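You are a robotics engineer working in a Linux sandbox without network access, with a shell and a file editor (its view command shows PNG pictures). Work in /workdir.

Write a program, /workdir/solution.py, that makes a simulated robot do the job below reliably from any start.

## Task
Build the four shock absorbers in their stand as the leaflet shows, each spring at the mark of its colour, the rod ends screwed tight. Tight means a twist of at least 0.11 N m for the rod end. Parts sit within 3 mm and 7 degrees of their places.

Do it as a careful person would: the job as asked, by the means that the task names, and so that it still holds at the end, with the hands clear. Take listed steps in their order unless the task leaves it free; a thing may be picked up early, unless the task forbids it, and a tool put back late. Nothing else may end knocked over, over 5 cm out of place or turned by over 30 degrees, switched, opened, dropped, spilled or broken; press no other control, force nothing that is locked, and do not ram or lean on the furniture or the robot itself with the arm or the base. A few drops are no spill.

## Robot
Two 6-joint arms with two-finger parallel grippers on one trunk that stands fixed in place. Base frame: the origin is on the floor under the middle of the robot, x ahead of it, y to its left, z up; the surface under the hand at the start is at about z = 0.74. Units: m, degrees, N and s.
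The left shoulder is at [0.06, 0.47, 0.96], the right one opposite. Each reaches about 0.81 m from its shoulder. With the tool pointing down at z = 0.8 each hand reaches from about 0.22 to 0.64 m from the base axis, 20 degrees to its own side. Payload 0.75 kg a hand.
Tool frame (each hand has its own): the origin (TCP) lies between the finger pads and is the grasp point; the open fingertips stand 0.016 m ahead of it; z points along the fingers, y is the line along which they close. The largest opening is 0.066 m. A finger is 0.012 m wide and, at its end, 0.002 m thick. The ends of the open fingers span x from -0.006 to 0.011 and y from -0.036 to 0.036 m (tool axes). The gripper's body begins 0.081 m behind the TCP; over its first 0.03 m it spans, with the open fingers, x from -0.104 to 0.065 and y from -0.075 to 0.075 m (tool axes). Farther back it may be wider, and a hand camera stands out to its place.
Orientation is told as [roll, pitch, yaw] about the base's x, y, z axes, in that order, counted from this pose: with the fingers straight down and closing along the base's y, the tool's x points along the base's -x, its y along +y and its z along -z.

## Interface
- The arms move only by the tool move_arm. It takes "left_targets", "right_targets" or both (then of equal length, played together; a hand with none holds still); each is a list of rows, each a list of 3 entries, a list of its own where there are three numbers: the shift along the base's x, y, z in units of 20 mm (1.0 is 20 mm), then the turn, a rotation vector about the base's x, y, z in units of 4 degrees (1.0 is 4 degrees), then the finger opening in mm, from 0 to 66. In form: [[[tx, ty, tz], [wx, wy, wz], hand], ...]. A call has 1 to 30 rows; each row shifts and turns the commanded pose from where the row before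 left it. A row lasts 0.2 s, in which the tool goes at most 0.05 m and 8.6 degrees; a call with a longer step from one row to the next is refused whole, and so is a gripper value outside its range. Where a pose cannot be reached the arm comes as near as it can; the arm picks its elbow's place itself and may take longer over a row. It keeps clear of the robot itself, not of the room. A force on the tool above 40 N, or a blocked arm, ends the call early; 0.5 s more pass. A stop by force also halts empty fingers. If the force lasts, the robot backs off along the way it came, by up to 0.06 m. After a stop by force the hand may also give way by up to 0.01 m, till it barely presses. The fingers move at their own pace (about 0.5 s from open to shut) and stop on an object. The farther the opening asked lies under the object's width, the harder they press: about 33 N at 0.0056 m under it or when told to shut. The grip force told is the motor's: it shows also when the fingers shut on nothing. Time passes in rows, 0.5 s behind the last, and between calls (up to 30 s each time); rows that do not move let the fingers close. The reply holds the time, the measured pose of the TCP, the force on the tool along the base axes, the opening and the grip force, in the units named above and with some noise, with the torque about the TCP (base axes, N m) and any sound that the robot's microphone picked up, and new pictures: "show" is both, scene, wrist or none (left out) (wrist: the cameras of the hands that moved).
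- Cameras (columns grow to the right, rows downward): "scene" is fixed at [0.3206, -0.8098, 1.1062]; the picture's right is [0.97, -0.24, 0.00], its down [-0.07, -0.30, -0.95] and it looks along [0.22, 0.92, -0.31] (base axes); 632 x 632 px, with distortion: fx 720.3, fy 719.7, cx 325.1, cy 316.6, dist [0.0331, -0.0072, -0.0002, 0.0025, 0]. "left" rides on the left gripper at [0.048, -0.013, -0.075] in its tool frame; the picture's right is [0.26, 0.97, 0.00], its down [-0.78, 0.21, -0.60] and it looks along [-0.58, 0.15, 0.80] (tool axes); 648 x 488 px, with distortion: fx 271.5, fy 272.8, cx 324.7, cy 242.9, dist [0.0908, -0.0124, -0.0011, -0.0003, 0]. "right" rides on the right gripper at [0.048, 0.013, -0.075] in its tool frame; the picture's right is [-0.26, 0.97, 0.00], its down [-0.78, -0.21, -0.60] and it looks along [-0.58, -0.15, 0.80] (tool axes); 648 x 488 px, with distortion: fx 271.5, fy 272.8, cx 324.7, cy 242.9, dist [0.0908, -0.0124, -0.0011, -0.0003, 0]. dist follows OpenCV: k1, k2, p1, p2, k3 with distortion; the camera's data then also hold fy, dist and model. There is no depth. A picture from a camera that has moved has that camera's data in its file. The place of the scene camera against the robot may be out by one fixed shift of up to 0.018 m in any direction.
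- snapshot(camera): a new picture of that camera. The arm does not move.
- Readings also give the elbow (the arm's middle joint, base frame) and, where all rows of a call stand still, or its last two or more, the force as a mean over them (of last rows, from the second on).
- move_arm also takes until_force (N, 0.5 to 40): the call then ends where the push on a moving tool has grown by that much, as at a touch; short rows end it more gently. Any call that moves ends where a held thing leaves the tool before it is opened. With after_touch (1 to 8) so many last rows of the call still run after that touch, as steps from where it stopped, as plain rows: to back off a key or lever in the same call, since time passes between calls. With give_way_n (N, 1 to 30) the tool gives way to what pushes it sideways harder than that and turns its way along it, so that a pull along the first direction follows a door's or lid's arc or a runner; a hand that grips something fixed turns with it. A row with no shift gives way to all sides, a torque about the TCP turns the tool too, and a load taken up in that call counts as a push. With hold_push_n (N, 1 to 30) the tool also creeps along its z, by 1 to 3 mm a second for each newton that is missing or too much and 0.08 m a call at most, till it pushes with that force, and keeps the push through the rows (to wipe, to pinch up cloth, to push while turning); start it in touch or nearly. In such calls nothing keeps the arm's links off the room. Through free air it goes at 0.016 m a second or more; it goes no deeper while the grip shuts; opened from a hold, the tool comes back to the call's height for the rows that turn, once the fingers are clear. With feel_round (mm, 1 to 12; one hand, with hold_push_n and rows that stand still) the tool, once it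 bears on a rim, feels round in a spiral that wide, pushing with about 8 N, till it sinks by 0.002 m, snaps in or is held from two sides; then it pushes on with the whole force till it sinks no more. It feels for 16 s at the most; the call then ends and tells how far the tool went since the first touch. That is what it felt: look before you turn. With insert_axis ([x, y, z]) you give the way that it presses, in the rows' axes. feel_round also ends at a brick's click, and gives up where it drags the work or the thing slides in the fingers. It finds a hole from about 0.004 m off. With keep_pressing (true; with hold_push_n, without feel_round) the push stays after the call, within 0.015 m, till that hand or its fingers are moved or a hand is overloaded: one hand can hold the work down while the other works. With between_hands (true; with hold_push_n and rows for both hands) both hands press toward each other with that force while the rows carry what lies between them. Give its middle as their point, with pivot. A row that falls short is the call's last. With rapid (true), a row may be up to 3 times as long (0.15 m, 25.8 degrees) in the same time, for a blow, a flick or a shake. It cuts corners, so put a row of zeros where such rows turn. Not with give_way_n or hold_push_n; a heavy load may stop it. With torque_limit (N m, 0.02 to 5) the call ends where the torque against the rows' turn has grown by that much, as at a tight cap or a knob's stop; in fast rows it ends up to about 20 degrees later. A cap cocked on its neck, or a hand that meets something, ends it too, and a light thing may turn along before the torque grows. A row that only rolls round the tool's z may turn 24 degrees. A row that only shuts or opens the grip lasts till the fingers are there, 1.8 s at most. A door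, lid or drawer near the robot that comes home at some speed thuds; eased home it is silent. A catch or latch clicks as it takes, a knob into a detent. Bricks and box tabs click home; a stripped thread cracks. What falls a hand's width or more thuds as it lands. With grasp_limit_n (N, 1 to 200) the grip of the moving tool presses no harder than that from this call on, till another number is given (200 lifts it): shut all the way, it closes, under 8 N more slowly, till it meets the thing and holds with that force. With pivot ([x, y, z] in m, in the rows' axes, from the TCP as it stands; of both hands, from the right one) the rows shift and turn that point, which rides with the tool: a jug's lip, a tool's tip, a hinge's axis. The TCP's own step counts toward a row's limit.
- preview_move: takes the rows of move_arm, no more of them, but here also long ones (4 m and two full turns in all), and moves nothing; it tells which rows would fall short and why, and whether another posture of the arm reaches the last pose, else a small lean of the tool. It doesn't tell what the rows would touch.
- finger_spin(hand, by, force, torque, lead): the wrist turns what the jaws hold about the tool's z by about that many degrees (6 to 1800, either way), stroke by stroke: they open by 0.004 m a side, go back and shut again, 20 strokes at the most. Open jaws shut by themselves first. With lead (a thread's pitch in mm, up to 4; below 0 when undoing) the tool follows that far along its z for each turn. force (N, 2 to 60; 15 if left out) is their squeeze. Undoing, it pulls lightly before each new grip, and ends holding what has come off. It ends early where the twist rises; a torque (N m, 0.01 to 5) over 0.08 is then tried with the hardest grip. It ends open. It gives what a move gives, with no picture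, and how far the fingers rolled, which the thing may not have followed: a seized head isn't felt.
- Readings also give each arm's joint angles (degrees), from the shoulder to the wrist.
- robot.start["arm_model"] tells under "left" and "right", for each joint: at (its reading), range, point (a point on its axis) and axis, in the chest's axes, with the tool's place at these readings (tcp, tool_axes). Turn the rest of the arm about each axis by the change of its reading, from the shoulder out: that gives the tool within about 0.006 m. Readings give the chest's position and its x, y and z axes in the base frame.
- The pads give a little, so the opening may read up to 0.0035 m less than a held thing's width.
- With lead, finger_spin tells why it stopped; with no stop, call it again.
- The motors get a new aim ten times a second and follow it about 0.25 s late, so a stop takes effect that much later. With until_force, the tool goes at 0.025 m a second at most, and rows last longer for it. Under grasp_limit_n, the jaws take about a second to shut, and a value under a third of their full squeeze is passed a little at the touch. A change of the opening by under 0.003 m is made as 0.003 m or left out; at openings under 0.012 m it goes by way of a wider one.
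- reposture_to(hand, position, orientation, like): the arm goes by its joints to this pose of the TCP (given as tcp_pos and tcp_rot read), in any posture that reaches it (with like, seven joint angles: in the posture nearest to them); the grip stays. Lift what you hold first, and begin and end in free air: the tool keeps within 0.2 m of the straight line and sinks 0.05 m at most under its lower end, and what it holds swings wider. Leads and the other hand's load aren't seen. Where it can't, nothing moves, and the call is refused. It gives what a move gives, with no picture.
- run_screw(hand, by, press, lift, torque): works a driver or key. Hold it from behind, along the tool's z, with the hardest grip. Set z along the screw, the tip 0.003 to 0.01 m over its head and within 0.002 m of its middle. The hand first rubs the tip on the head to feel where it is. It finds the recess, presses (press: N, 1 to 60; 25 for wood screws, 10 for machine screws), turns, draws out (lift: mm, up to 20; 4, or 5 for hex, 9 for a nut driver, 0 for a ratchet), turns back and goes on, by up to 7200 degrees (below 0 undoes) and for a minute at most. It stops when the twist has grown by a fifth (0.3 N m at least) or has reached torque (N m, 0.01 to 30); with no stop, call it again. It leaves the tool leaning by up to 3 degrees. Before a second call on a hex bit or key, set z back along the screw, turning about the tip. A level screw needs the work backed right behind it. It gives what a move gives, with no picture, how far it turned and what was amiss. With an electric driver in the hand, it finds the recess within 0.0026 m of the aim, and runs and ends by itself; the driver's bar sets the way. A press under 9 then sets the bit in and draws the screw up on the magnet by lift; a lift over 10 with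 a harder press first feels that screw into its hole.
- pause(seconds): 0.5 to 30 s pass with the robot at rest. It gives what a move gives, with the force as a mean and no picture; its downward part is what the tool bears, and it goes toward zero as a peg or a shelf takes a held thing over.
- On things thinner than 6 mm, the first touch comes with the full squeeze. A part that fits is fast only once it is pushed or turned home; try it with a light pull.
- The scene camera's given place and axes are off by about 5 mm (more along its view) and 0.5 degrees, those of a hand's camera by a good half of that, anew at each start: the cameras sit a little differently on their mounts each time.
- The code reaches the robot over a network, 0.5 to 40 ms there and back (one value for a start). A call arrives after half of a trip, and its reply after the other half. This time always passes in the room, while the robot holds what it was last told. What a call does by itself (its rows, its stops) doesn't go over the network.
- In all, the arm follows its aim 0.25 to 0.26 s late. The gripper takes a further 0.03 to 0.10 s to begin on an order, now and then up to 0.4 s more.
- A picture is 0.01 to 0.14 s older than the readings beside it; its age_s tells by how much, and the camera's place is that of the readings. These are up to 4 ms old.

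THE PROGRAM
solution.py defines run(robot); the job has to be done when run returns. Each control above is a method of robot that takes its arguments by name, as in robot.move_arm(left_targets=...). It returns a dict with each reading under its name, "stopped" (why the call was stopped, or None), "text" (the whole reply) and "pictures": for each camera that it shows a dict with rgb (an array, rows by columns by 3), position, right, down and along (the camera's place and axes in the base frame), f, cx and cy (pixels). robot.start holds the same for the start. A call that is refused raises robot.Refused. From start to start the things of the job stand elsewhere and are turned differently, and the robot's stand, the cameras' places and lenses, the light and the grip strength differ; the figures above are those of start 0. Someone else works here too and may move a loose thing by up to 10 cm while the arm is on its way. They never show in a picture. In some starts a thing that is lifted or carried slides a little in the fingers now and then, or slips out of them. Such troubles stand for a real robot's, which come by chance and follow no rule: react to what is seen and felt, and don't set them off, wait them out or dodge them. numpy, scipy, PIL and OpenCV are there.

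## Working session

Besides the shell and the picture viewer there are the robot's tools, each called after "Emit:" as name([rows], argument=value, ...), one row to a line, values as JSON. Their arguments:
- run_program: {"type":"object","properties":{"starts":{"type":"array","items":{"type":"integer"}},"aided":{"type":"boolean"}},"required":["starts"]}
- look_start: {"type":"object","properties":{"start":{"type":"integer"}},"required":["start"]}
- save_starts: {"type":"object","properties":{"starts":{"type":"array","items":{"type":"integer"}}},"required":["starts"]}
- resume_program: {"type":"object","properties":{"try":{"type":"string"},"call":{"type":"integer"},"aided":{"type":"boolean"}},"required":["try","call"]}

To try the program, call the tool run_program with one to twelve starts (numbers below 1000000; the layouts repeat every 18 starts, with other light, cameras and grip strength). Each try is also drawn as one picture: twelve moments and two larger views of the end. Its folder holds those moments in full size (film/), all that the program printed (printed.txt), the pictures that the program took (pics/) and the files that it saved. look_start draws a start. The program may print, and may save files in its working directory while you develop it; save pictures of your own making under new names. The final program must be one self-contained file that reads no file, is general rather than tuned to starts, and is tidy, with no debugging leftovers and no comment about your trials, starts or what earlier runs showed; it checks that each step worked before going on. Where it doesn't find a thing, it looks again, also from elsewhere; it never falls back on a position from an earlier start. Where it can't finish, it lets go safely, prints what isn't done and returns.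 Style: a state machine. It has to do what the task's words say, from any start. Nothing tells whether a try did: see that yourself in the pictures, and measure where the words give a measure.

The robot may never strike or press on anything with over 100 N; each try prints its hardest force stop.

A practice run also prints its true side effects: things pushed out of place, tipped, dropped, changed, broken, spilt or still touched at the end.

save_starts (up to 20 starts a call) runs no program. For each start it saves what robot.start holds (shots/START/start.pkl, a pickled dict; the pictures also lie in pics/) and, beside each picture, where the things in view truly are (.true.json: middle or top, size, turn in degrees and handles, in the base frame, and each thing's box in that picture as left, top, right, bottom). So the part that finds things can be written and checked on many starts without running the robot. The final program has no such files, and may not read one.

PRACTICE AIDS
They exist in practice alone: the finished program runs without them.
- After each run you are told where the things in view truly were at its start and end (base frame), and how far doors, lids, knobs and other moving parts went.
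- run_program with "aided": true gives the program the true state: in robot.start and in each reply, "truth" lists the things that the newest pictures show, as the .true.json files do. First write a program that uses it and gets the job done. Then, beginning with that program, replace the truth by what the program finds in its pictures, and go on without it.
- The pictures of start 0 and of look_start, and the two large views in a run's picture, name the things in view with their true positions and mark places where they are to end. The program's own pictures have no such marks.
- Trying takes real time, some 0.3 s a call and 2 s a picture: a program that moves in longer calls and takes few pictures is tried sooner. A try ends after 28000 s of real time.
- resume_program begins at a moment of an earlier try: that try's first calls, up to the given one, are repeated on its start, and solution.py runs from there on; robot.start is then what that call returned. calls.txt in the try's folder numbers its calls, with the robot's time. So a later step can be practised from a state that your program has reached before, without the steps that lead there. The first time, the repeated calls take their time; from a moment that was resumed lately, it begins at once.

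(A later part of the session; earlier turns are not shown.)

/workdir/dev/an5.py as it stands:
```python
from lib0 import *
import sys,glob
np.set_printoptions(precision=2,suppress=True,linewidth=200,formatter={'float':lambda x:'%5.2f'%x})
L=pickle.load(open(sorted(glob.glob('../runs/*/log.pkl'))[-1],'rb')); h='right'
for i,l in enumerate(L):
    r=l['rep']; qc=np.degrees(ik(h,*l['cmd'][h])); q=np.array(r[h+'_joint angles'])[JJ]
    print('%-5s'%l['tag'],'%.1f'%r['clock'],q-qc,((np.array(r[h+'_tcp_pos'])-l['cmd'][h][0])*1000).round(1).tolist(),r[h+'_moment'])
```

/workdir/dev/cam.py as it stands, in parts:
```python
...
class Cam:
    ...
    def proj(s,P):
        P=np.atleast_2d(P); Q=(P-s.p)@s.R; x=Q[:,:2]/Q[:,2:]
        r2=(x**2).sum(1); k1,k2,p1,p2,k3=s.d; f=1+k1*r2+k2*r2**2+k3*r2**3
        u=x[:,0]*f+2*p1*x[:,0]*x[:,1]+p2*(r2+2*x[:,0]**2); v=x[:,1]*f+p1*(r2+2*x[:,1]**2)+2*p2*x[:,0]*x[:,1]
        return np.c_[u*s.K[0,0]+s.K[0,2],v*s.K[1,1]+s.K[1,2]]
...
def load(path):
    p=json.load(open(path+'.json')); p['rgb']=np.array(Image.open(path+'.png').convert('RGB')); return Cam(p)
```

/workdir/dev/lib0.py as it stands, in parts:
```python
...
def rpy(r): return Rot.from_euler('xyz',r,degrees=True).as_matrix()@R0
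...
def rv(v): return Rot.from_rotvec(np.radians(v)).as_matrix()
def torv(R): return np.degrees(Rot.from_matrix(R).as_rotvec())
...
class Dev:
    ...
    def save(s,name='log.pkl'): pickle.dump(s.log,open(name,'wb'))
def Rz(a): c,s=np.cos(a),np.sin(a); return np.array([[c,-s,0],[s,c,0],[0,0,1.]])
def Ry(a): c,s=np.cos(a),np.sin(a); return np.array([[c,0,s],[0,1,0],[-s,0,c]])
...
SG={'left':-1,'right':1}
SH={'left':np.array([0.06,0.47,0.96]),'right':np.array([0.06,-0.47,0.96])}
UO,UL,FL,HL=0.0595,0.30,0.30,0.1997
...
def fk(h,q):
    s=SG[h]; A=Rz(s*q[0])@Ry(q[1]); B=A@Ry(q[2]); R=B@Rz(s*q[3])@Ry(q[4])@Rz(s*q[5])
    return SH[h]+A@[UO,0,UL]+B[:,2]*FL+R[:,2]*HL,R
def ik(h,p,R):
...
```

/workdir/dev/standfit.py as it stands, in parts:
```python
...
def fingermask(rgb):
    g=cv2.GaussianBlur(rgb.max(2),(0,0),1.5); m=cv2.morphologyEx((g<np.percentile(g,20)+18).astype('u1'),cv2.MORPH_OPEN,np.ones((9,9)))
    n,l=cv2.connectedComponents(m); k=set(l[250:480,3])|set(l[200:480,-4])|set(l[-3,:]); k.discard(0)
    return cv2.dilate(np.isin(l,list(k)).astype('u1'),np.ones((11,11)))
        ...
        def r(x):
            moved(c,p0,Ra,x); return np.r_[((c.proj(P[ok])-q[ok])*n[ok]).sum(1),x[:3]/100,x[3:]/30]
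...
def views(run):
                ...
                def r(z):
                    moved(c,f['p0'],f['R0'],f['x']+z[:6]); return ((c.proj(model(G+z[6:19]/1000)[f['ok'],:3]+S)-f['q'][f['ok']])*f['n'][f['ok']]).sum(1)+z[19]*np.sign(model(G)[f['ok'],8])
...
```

Emit:
run_program(starts=[10], aided=true)

```text
start 10: the program ran to its end; ended at 58 s after 50 calls; force stops 0; side effects: none; picture: runs/006_start10/film.png
truly, at the start (base frame, m): shock damper middle [0.439, 0.146, 0.766], turned -90.0 degrees; preload collar middle [0.329, -0.039, 0.753], turned -104.0 degrees; coil spring middle [0.54, -0.13, 0.778], turned -36.0 degrees; spring cup middle [0.312, -0.139, 0.756], turned 98.0 degrees; shock damper middle [0.439, 0.194, 0.766], turned -90.0 degrees; preload collar middle [0.364, 0.071, 0.753], turned 34.0 degrees; coil spring middle [0.496, -0.146, 0.778], turned -177.0 degrees; spring cup middle [0.307, 0.028, 0.756], turned 158.0 degrees; shock damper middle [0.439, 0.242, 0.766], turned -90.0 degrees; preload collar middle [0.322, 0.242, 0.753], turned -90.0 degrees; coil spring middle [0.46, -0.244, 0.778], turned -83.0 degrees; spring cup middle [0.309, -0.235, 0.756], turned -22.0 degrees; shock damper middle [0.439, 0.29, 0.766], turned -90.0 degrees; preload collar middle [0.343, 0.284, 0.753], turned -74.0 degrees; coil spring middle [0.562, -0.261, 0.778], turned 79.0 degrees; spring cup middle [0.424, -0.312, 0.747], turned 82.0 degrees
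truly, at the end (base frame, m): shock damper middle [0.439, 0.146, 0.766], turned -90.0 degrees; preload collar middle [0.329, -0.039, 0.753], turned -104.0 degrees; coil spring middle [0.54, -0.13, 0.778], turned -36.0 degrees; spring cup middle [0.312, -0.139, 0.756], turned 98.0 degrees; shock damper middle [0.439, 0.194, 0.766], turned -90.0 degrees; preload collar middle [0.364, 0.071, 0.753], turned 34.0 degrees; coil spring middle [0.496, -0.146, 0.778], turned -177.0 degrees; spring cup middle [0.307, 0.028, 0.756], turned 158.0 degrees; shock damper middle [0.439, 0.242, 0.766], turned -90.0 degrees; preload collar middle [0.322, 0.242, 0.753], turned -90.0 degrees; coil spring middle [0.46, -0.244, 0.778], turned -83.0 degrees; spring cup middle [0.309, -0.235, 0.756], turned -22.0 degrees; shock damper middle [0.439, 0.29, 0.766], turned -90.0 degrees; preload collar middle [0.343, 0.284, 0.753], turned -74.0 degrees; coil spring middle [0.562, -0.261, 0.778], turned 79.0 degrees; spring cup middle [0.424, -0.312, 0.747], turned 82.0 degrees
```

```bash
cd /workdir/dev; python3 an5.py
```

```text
repo  2.1 [-10.62 -16.49 51.50 -0.41 -68.87 -54.13] [70.6, -60.9, -95.0] [-0.1, 0.24, -0.06]
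pre   3.0 [ 0.15  0.23 -0.01 -0.03  0.68  0.05] [-2.3, -0.1, -2.5] [-0.15, 0.2, -0.06]
zero  3.8 [ 0.15  0.23 -0.01 -0.03  0.58  0.05] [-2.3, -0.2, -2.8] [-0.17, 0.24, -0.02]
zero  4.5 [ 0.15  0.23 -0.01 -0.03  0.58  0.05] [-2.4, -0.3, -3.0] [-0.17, 0.21, -0.02]
zero  5.3 [ 0.15  0.23 -0.01 -0.03  0.58  0.05] [-2.4, -0.4, -3.3] [-0.14, 0.23, -0.04]
tiny  6.0 [ 0.15  0.23  0.09 -0.03  0.58 -0.05] [-2.5, -0.5, -3.5] [-0.14, 0.2, 0.0]
tiny  6.7 [ 0.15  0.23  0.08 -0.03  0.58 -0.05] [-2.5, -0.6, -3.7] [-0.11, 0.21, -0.02]
tiny  7.5 [ 0.15  0.23  0.08 -0.03  0.59 -0.05] [-2.6, -0.7, -3.8] [-0.1, 0.18, -0.02]
tiny  8.2 [ 0.15  0.23  0.08 -0.03  0.59 -0.05] [-2.4, -0.7, -3.9] [-0.1, 0.18, -0.03]
tiny  8.9 [ 0.15  0.23  0.08 -0.03  0.59 -0.05] [-2.5, -0.8, -4.0] [-0.09, 0.19, -0.02]
tiny  9.7 [ 0.15  0.23  0.18 -0.03  0.59 -0.05] [-2.5, -0.8, -4.1] [-0.12, 0.15, -0.05]
tiny  10.4 [ 0.15  0.23  0.18 -0.03  0.59 -0.05] [-2.5, -0.9, -4.2] [-0.07, 0.18, -0.06]
tiny  11.1 [ 0.15  0.22  0.18 -0.03  0.59 -0.05] [-2.6, -1.2, -4.5] [-0.11, 0.15, -0.09]
0.3   11.9 [ 0.15  0.29  0.16 -0.02  0.65 -0.05] [-2.6, -1.2, -4.7] [-0.05, 0.09, -0.06]
0.3   12.6 [ 0.15  0.36  0.14 -0.02  0.70 -0.05] [-2.6, -1.0, -4.9] [-0.16, 0.21, -0.07]
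0.3   13.3 [ 0.15  0.33  0.12 -0.02  0.65 -0.05] [-2.5, -0.9, -4.8] [-0.18, 0.27, -0.07]
0.3   14.1 [ 0.15  0.30  0.10 -0.02  0.70 -0.05] [-2.5, -1.0, -4.6] [-0.15, 0.23, -0.02]
0.3   14.8 [ 0.15  0.27  0.07 -0.02  0.75 -0.06] [-2.8, -1.2, -4.6] [-0.19, 0.24, -0.04]
0.3   15.6 [ 0.15  0.34  0.05 -0.02  0.80 -0.06] [-2.8, -1.2, -4.4] [-0.19, 0.2, -0.04]
0.3   16.3 [ 0.15  0.31  0.03 -0.02  0.76 -0.06] [-2.7, -1.1, -4.4] [-0.22, 0.24, -0.03]
0.3   17.0 [ 0.05  0.28  0.01 -0.02  0.71 -0.26] [-2.4, -1.1, -4.0] [-0.26, 0.11, 0.01]
1+0   18.2 [ 0.05  0.28  0.04 -0.02  0.58 -0.26] [-1.8, -0.8, -3.5] [-0.22, 0.19, 0.0]
1+0   19.3 [ 0.05  0.17  0.07 -0.11  0.55 -0.06] [-1.7, -0.8, -3.1] [-0.2, 0.26, -0.06]
1+0   20.4 [ 0.05  0.37  0.00 -0.11  0.52 -0.07] [-1.5, -0.7, -4.0] [-0.21, 0.15, 0.06]
1+0   21.6 [ 0.05  0.37 -0.06 -0.11  0.50 -0.07] [-1.3, -0.5, -3.7] [-0.25, 0.16, 0.03]
1+0   22.7 [ 0.05  0.26 -0.03 -0.10  0.57 -0.07] [-1.3, -0.5, -3.0] [-0.15, 0.26, -0.03]
1+0   23.9 [ 0.05  0.26 -0.10 -0.10  0.74 -0.08] [-1.5, -1.1, -3.4] [-0.25, 0.16, 0.04]
10x.3 26.4 [ 0.05  0.24 -0.09 -0.09  0.55 -0.09] [-1.3, -0.6, -3.3] [-0.13, 0.25, 0.01]
10x.3 28.9 [ 0.05  0.32 -0.18 -0.08  0.77 -0.10] [-1.2, -0.8, -3.6] [-0.17, 0.2, -0.03]
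10x.3 31.4 [ 0.05  0.29 -0.07 -0.07  0.58 -0.21] [-1.2, -0.4, -2.6] [-0.16, 0.24, -0.04]
10x.3 34.0 [ 0.05  0.46 -0.15 -0.06  0.79 -0.22] [-1.4, -1.0, -4.4] [-0.19, 0.18, -0.01]
10x.3 36.5 [ 0.05  0.22 -0.12 -0.15  0.70 -0.03] [-1.3, -1.2, -3.1] [-0.16, 0.21, -0.04]
10x.3 39.1 [ 0.05  0.38 -0.09 -0.14  0.70 -0.05] [-1.6, -1.4, -4.0] [-0.22, 0.14, 0.02]
up    40.2 [ 0.05  1.84  0.73 -0.10  0.13 -0.07] [-3.5, -3.0, -20.5] [0.22, -0.13, -0.02]
pre   41.1 [ 0.05  0.36 -0.09 -0.16  0.54  0.09] [-0.7, -0.6, -3.4] [-0.17, 0.25, -0.05]
until 41.9 [ 0.05  0.27 -0.03 -0.15  0.56  0.08] [-1.2, -0.7, -3.6] [-0.22, 0.12, 0.0]
until 42.6 [ 0.05  0.38 -0.26 -0.14  0.68  0.07] [-0.7, -0.7, -2.9] [-0.25, 0.18, -0.01]
until 43.3 [ 0.05  0.29 -0.18 -0.14  0.60  0.06] [-0.8, -0.5, -2.9] [-0.23, 0.16, 0.03]
until 44.1 [ 0.05  0.29 -0.20 -0.13  0.62  0.05] [-0.8, -0.4, -2.5] [-0.21, 0.19, 0.02]
until 44.8 [ 0.05  0.38 -0.22 -0.12  0.64  0.04] [-0.8, -0.8, -3.1] [-0.22, 0.13, 0.04]
until 45.5 [ 0.05  0.27 -0.13 -0.11  0.65  0.04] [-1.0, -0.5, -2.6] [-0.23, 0.15, 0.03]
5     46.3 [ 0.05  0.25 -0.16 -0.10  0.71  0.02] [-1.1, -0.6, -2.7] [-0.22, 0.21, -0.02]
5     47.1 [ 0.05  0.22 -0.08 -0.18  0.57  0.00] [-1.1, -0.9, -2.7] [-0.16, 0.23, 0.0]
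5     47.8 [ 0.05  0.17 -0.09 -0.16  0.72 -0.02] [-1.0, -0.9, -2.2] [-0.26, 0.17, 0.08]
5     48.6 [ 0.05  0.21 -0.18 -0.14  0.76 -0.04] [-1.3, -0.9, -2.1] [-0.21, 0.18, 0.03]
5     49.3 [ 0.05  0.14 -0.05 -0.12  0.71 -0.06] [-1.0, -0.8, -1.8] [-0.21, 0.19, -0.01]
5     50.0 [ 0.05  0.16 -0.11 -0.10  0.65 -0.08] [-1.2, -1.0, -2.3] [-0.21, 0.2, -0.01]
pause 52.6 [ 0.05  0.16 -0.01 -0.10  0.65 -0.08] [-1.5, -1.4, -3.0] [-0.2, 0.21, 0.01]
pause 55.1 [ 0.05  0.26  0.09 -0.10  0.65 -0.08] [-1.7, -1.7, -3.5] [-0.17, 0.19, 0.01]
pause 57.6 [ 0.05  0.26  0.09 -0.10  0.65 -0.08] [-2.0, -1.9, -4.1] [-0.14, 0.11, -0.03]
```

```bash
cd /workdir/dev; cat > an6.py <<'EOF'
from lib0 import *
np.set_printoptions(precision=2,suppress=True,linewidth=200,formatter={'float':lambda x:'%5.2f'%x})
def lever(h,q):
    p,R=fk(h,q); s=SG[h]; A=Rz(s*q[0]); u=A[:,0]; el=SH[h]+A@Ry(q[1])@[UO,0,UL]; w=p-R[:,2]*HL
    f=A@Ry(q[1]+q[2]); t=np.cross(R[:,2],[0,0,-1.])
    return dict(up=(el-SH[h])@u,fo=(w-el)@u,ha=t@A[:,1],r4=s*t@f[:,2],r5=t@(f@Rz(s*q[3]))[:,1])
rows=[]
for s in(0,3,6,10):
    L=pickle.load(open(f'../runs/004_start{s}/log.pkl','rb'))
    for a,l in zip(L[:-1],L[1:]):
        if l['tag']!='view' or a['tag']!='view': continue
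        h=list(l['rep']['pictures'])[0]; r=l['rep']; p1,R1=l['cmd'][h]; p0,Ra=a['cmd'][h]
        qc=ik(h,p1,R1); qp=ik(h,p1+(p0-p1)*.25,rv(torv(Ra@R1.T)*.25)@R1); q=ik(h,np.array(r[h+'_tcp_pos']),rpy(r[h+'_tcp_rot']))
        rows.append((s,h,np.degrees(q-qc),np.degrees(qc-qp),lever(h,q)))
for j,keys in enumerate([[],['up','fo','ha'],['fo','ha'],['r4'],['r5'],[]]):
    for sel in(None,0,3,6,10):
        R=[r for r in rows if abs(r[3][j])>.5 and sel in(None,r[0])]
        A=np.array([[1,np.sign(r[3][j])]+[r[4][k] for k in keys] for r in R]); y=np.array([r[2][j] for r in R])
        c=np.linalg.lstsq(A,y,rcond=None)[0]; print(j,sel,keys,len(R),c,'rms %.2f'%np.std(y-A@c)) if sel is None or j in(1,2) else 0
EOF
python3 an6.py
```

```text
0 None [] 79 [-0.00 -0.02] rms 0.16
1 None ['up', 'fo', 'ha'] 79 [-0.12 -0.80  4.34  0.85  0.62] rms 0.32
1 0 ['up', 'fo', 'ha'] 20 [ 0.07 -0.89 12.24 -5.57  0.94] rms 0.38
1 3 ['up', 'fo', 'ha'] 20 [-0.63 -0.75 -1.80  6.52  0.67] rms 0.17
1 6 ['up', 'fo', 'ha'] 19 [ 0.57 -0.73 -0.04  1.66  0.33] rms 0.17
1 10 ['up', 'fo', 'ha'] 20 [ 0.80 -0.77  3.77 -1.24 -0.14] rms 0.21
2 None ['fo', 'ha'] 83 [-1.55 -0.45  6.20  0.88] rms 0.51
2 0 ['fo', 'ha'] 21 [-2.10 -0.47  5.84  2.22] rms 0.58
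2 3 ['fo', 'ha'] 20 [-1.32 -0.54  6.77  0.43] rms 0.37
2 6 ['fo', 'ha'] 22 [-0.70 -0.33  4.85 -0.41] rms 0.33
2 10 ['fo', 'ha'] 20 [-1.48 -0.38  5.41  0.98] rms 0.45
3 None ['r4'] 78 [ 0.03 -0.14  0.59] rms 0.29
4 None ['r5'] 84 [ 0.11 -0.24  0.11] rms 0.38
5 None [] 79 [-0.09 -0.13] rms 0.36
```

```bash
cd /workdir/dev; cat > crops.py <<'EOF'
from standfit import *
G,O=pickle.load(open('standfit.pkl','rb'))
V=[(s,v) for s in(0,3,6,10) for v in views(f'../runs/004_start{s}')]
best={}
for (s,(h,c,l,S)),o in zip(V,O):
    c.p,c.R=o['p'],o['R']; fm=fingermask(c.rgb)
    for t in l['rep']['truth']:
        P=np.array(t['centre']); u=c.proj(P)[0]; d=np.linalg.norm(P-c.p); r=t['size'][2]/2+.008
        if (P-c.p)@c.R[:,2]<.03: continue
        m=r/d*290
        if min(u)>m*.8 and u[0]<648-m*.8 and u[1]<488-m and not fm[int(u[1]),int(u[0])]: best.setdefault(t['name'],[]).append((d/(c.rgb.mean()/100)**.5,c,P,max(r,.018)))
W=[]
for n,L in best.items():
    L.sort(key=lambda a:a[0]); row=[]
    for d,c,P,r in L[:5]:
        d=np.linalg.norm(P-c.p); f=(P-c.p)/d; a=np.cross(f,[0,0,1]); a/=np.linalg.norm(a); b=np.cross(f,a); g=np.linspace(-r,r,380)
        uv=c.proj((P+a*g[None,:,None]+b*g[:,None,None]).reshape(-1,3)).reshape(380,380,2).astype('f4')
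        im=cv2.remap(c.rgb,uv[...,0],uv[...,1],cv2.INTER_CUBIC); cv2.circle(im,(190,190),2,(0,255,0),-1); row.append(im)
    W.append(np.hstack(row+[row[0]*0]*(5-len(row))))
Image.fromarray(np.vstack(W)).save('/tmp/a.png'); print(list(best))
EOF
python3 crops.py
```

```text
['shock damper', 'coil spring', 'spring cup', 'preload collar', 'rod end']
```

View /tmp/a.png

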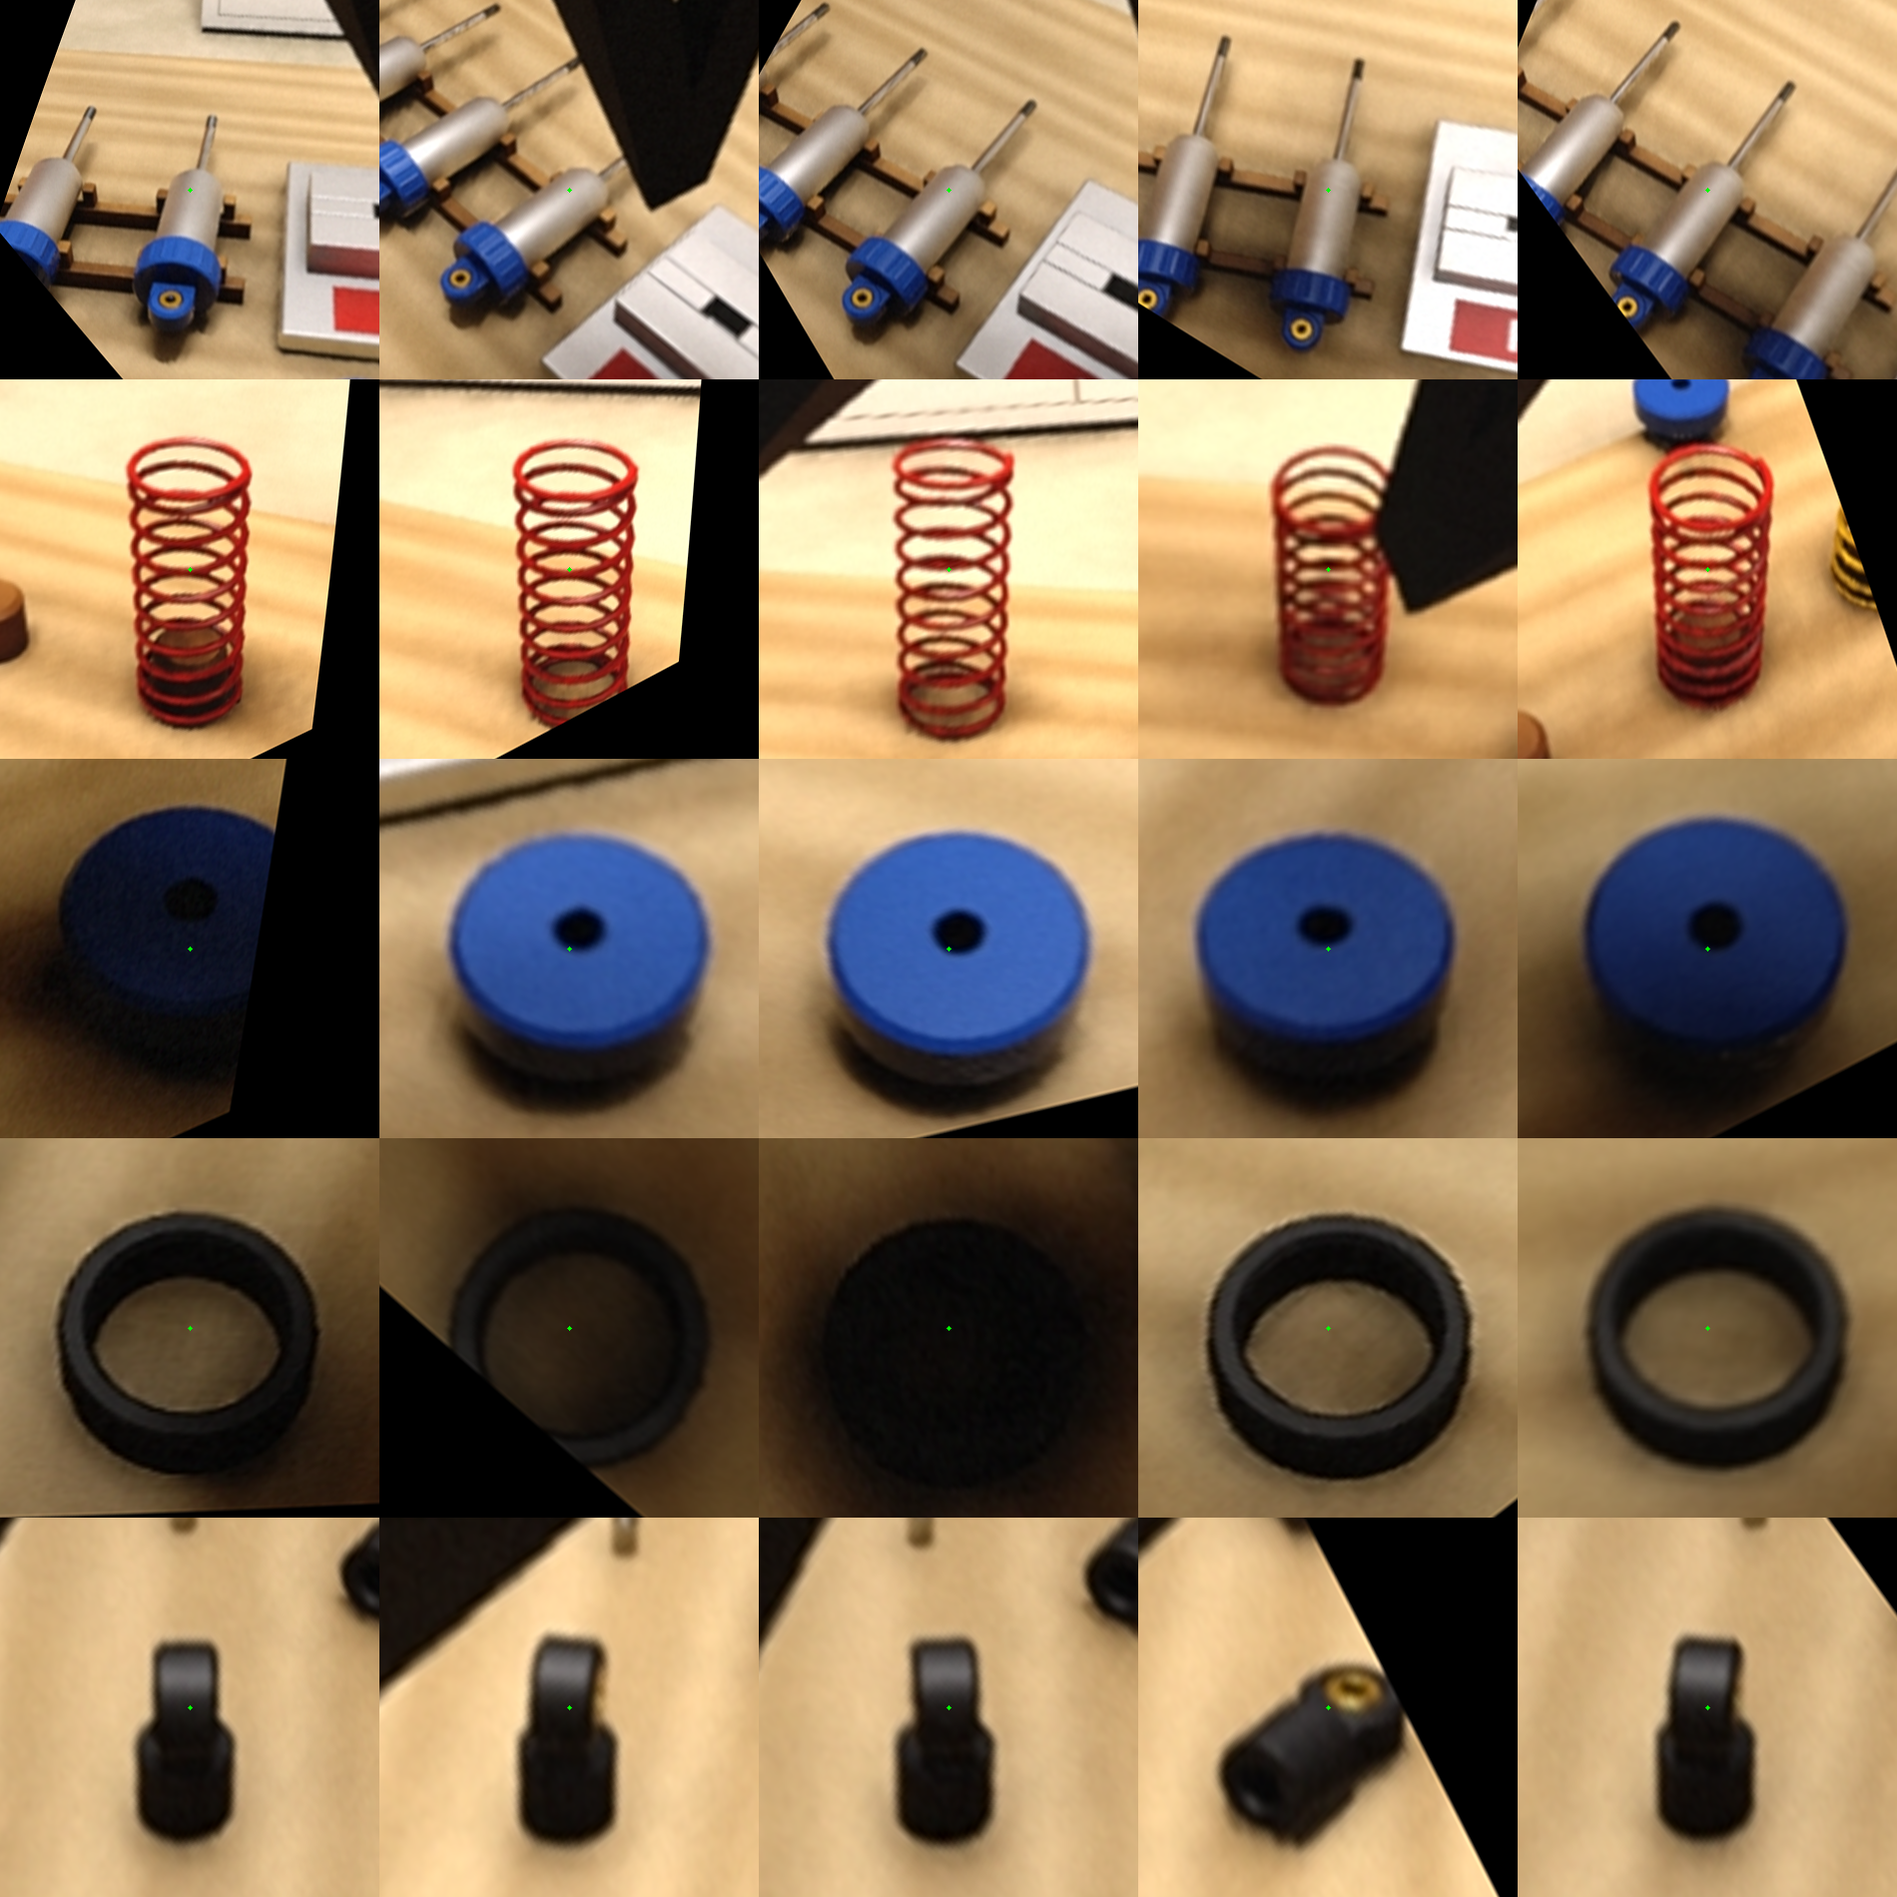

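```bash
cd /workdir; ls -la dev runs; cat dev/lib0.py; cat dev/cam.py
```

```text
dev:
total 1444
drwxr-xr-x 2 agent agent    4096 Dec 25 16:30 .
drwxr-xr-x 7 agent agent    4096 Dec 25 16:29 ..
-rw-r--r-- 1 agent agent     522 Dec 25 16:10 an2.py
-rw-r--r-- 1 agent agent    1248 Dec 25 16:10 an3.py
-rw-r--r-- 1 agent agent    1690 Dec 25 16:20 an4.py
-rw-r--r-- 1 agent agent     461 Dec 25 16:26 an5.py
-rw-r--r-- 1 agent agent    1274 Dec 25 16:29 an6.py
-rw-r--r-- 1 agent agent    1466 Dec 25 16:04 cam.py
-rw-r--r-- 1 agent agent    1153 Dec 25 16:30 crops.py
-rw-r--r-- 1 agent agent    1489 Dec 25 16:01 e1.py
-rw-r--r-- 1 agent agent    1318 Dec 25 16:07 e2.py
-rw-r--r-- 1 agent agent    1102 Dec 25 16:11 e3.py
-rw-r--r-- 1 agent agent     681 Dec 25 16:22 e4.py
-rw-r--r-- 1 agent agent     796 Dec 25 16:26 e5.py
-rw-r--r-- 1 agent agent    2224 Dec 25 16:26 fingerfit.pkl
-rw-r--r-- 1 agent agent    3793 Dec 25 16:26 fingerfit.py
-rw-r--r-- 1 agent agent    1323 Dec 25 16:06 kin.py
-rw-r--r-- 1 agent agent    3904 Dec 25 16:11 lib0.py
-rw-r--r-- 1 agent agent 1395216 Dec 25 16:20 standfit.pkl
-rw-r--r-- 1 agent agent    6219 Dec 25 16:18 standfit.py

runs:
total 44
drwxr-xr-x 11 agent agent 4096 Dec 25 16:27 .
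drwxr-xr-x  7 agent agent 4096 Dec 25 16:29 ..
drwxr-xr-x  4 agent agent 4096 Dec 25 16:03 002_start0
drwxr-xr-x  4 agent agent 4096 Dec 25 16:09 003_start0
drwxr-xr-x  4 agent agent 4096 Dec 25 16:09 003_start3
drwxr-xr-x  4 agent agent 4096 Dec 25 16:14 004_start0
drwxr-xr-x  4 agent agent 4096 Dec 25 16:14 004_start10
drwxr-xr-x  4 agent agent 4096 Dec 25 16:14 004_start3
drwxr-xr-x  4 agent agent 4096 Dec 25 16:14 004_start6
drwxr-xr-x  4 agent agent 4096 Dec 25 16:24 005_start10
drwxr-xr-x  4 agent agent 4096 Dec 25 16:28 006_start10
import numpy as np, pickle, time
from scipy.spatial.transform import Rotation as Rot
R0=np.diag([-1.,1.,-1.])
def rpy(r): return Rot.from_euler('xyz',r,degrees=True).as_matrix()@R0
def torpy(R): return Rot.from_matrix(R@R0).as_euler('xyz',degrees=True)
def rv(v): return Rot.from_rotvec(np.radians(v)).as_matrix()
def torv(R): return np.degrees(Rot.from_matrix(R).as_rotvec())
np.set_printoptions(precision=4,suppress=True,linewidth=160)
class Dev:
    def __init__(s,robot):
        s.r=robot; s.last=robot.start; s.log=[]
        s.cmd={h:[np.array(s.last[h+'_tcp_pos']),rpy(s.last[h+'_tcp_rot'])] for h in('left','right')}
        s.g={h:s.last[h+'_grip_width']*1000 for h in('left','right')}
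    def pose(s,h): return np.array(s.last[h+'_tcp_pos']),rpy(s.last[h+'_tcp_rot'])
    def note(s,tag,rep):
        s.last=rep; s.log.append(dict(tag=tag,rep=rep,cmd={h:[a.copy() for a in v] for h,v in s.cmd.items()}))
        return rep
    def go(s,h,p=None,R=None,g=None,step=0.03,astep=7,hold=0,tag='',show=None,**kw):
        p0,Ra=s.cmd[h]
        p=p0 if p is None else np.array(p,float); R=Ra if R is None else R
        if g is not None: s.g[h]=g
        d=p-p0; w=torv(R@Ra.T)
        n=int(max(1,np.ceil(np.linalg.norm(d)/step),np.ceil(np.linalg.norm(w)/astep)))
        rows=[[list(d/n/0.02),list(w/n/4),s.g[h]]]*n+[[[0,0,0],[0,0,0],s.g[h]]]*hold
        s.cmd[h]=[p,R]
        while rows:
            a={h+'_targets':rows[:30]}; rows=rows[30:]
            if show and not rows: a['show']=show
            rep=s.note(tag,s.r.move_arm(**a,**kw))
            if rep['stopped']: print('STOP',rep['stopped']); break
        return rep
    def pr(s,h,tag=''):
        p,R=s.pose(h); r=s.last
        print(tag,'t=%.1f'%r['clock'],h[0],'p',p,'err mm',((p-s.cmd[h][0])*1000).round(1),'rot',r[h+'_tcp_rot'],'F',r[h+'_ft_force'],'M',r[h+'_moment'],'w',r[h+'_grip_width'],r[h+'_gripper_force'])
    def save(s,name='log.pkl'): pickle.dump(s.log,open(name,'wb'))
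def Rz(a): c,s=np.cos(a),np.sin(a); return np.array([[c,-s,0],[s,c,0],[0,0,1.]])
def Ry(a): c,s=np.cos(a),np.sin(a); return np.array([[c,0,s],[0,1,0],[-s,0,c]])
def Rx(a): c,s=np.cos(a),np.sin(a); return np.array([[1,0,0],[0,c,-s],[0,s,c]])
SG={'left':-1,'right':1}
SH={'left':np.array([0.06,0.47,0.96]),'right':np.array([0.06,-0.47,0.96])}
UO,UL,FL,HL=0.0595,0.30,0.30,0.1997
JJ=[0,1,3,4,5,6]
def fk(h,q):
    s=SG[h]; A=Rz(s*q[0])@Ry(q[1]); B=A@Ry(q[2]); R=B@Rz(s*q[3])@Ry(q[4])@Rz(s*q[5])
    return SH[h]+A@[UO,0,UL]+B[:,2]*FL+R[:,2]*HL,R
def ik(h,p,R):
    s=SG[h]; w=p-R[:,2]*HL-SH[h]; a=np.arctan2(w[1],w[0]); r=np.hypot(w[0],w[1]); U=np.hypot(UO,UL); d=np.hypot(r,w[2])
    c=(d*d-U*U-FL*FL)/(2*U*FL)
    if c>1: return None
    e=np.arccos(c); o=np.arctan2(UO,UL)
    q2=np.arctan2(r,w[2])-np.arctan2(FL*np.sin(e),U+FL*c)-o; q3=e+o
    M=(Rz(a)@Ry(q2+q3)).T@R
    q5=np.arccos(np.clip(M[2,2],-1,1)); q4=np.arctan2(M[1,2],M[0,2]); q6=np.arctan2(M[2,1],-M[2,0])
    return np.array([s*a,q2,q3,s*q4,q5,s*q6])
def toolR(az,tilt,roll=0): return Rz(np.radians(az))@Ry(np.radians(180-tilt))@Rz(np.radians(roll))
def jrows(D,qs,show=None,tag='',**kw):
    a={}
    for h,L in qs.items():
        rows=[]
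        for q in L:
            p,R=fk(h,q); p0,Ra=D.cmd[h]
            rows.append([list((p-p0)/0.02),list(torv(R@Ra.T)/4),D.g[h]]); D.cmd[h]=[p,R]
        a[h+'_targets']=rows
    if show: a['show']=show
    return D.note(tag,D.r.move_arm(**a,**kw))
LIM=np.radians([[-175,175],[-104,70],[2,178],[-175,175],[-105,126],[-175,175]])
CAMP={'left':np.array([0.048,-0.013,-0.075]),'right':np.array([0.048,0.013,-0.075])}
def okq(h,p,R,m=3):
    q=ik(h,p,R)
    return q is not None and (q>LIM[:,0]+np.radians(m)).all() and (q<LIM[:,1]-np.radians(m)).all() and q[2]>np.radians(35) and q[4]>np.radians(12)
def repo(D,h,p,R):
    D.note('repo',D.r.reposture_to(hand=h,position=list(p),orientation=list(torpy(R)))); D.cmd[h]=[np.array(p,float),R]
import numpy as np, cv2, json, pickle
from scipy.spatial.transform import Rotation as Rot
from PIL import Image
np.set_printoptions(precision=4,suppress=True,linewidth=160)
class Cam:
    def __init__(s,p):
        s.rgb=p.get('rgb'); s.p=np.array(p['position'],float)
        R=np.array([p['right'],p['down'],p['along']],float).T
        u,_,v=np.linalg.svd(R); s.R=u@v
        s.K=np.array([[p['f'],0,p['cx']],[0,p['fy'],p['cy']],[0,0,1.]]); s.d=np.array(p['dist'],float)
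    def proj(s,P):
        P=np.atleast_2d(P); Q=(P-s.p)@s.R; x=Q[:,:2]/Q[:,2:]
        r2=(x**2).sum(1); k1,k2,p1,p2,k3=s.d; f=1+k1*r2+k2*r2**2+k3*r2**3
        u=x[:,0]*f+2*p1*x[:,0]*x[:,1]+p2*(r2+2*x[:,0]**2); v=x[:,1]*f+p1*(r2+2*x[:,1]**2)+2*p2*x[:,0]*x[:,1]
        return np.c_[u*s.K[0,0]+s.K[0,2],v*s.K[1,1]+s.K[1,2]]
    def ray(s,uv):
        x=cv2.undistortPointsIter(np.array(uv,float).reshape(-1,1,2),s.K,s.d,None,None,(3,40,1e-9)).reshape(-1,2)
        return np.c_[x,np.ones(len(x))]@s.R.T
    def plane(s,uv,z):
        r=s.ray(uv); return s.p+r*((z-s.p[2])/r[:,2:])
    def ortho(s,x0,x1,y0,y1,z,res):
        X,Y=np.meshgrid(np.arange(x1,x0,-res),np.arange(y1,y0,-res),indexing='ij')
        uv=s.proj(np.c_[X.ravel(),Y.ravel(),np.full(X.size,z)]).astype('f4').reshape(*X.shape,2)
        return cv2.remap(s.rgb,uv[...,0],uv[...,1],cv2.INTER_CUBIC)
def load(path):
    p=json.load(open(path+'.json')); p['rgb']=np.array(Image.open(path+'.png').convert('RGB')); return Cam(p)
```

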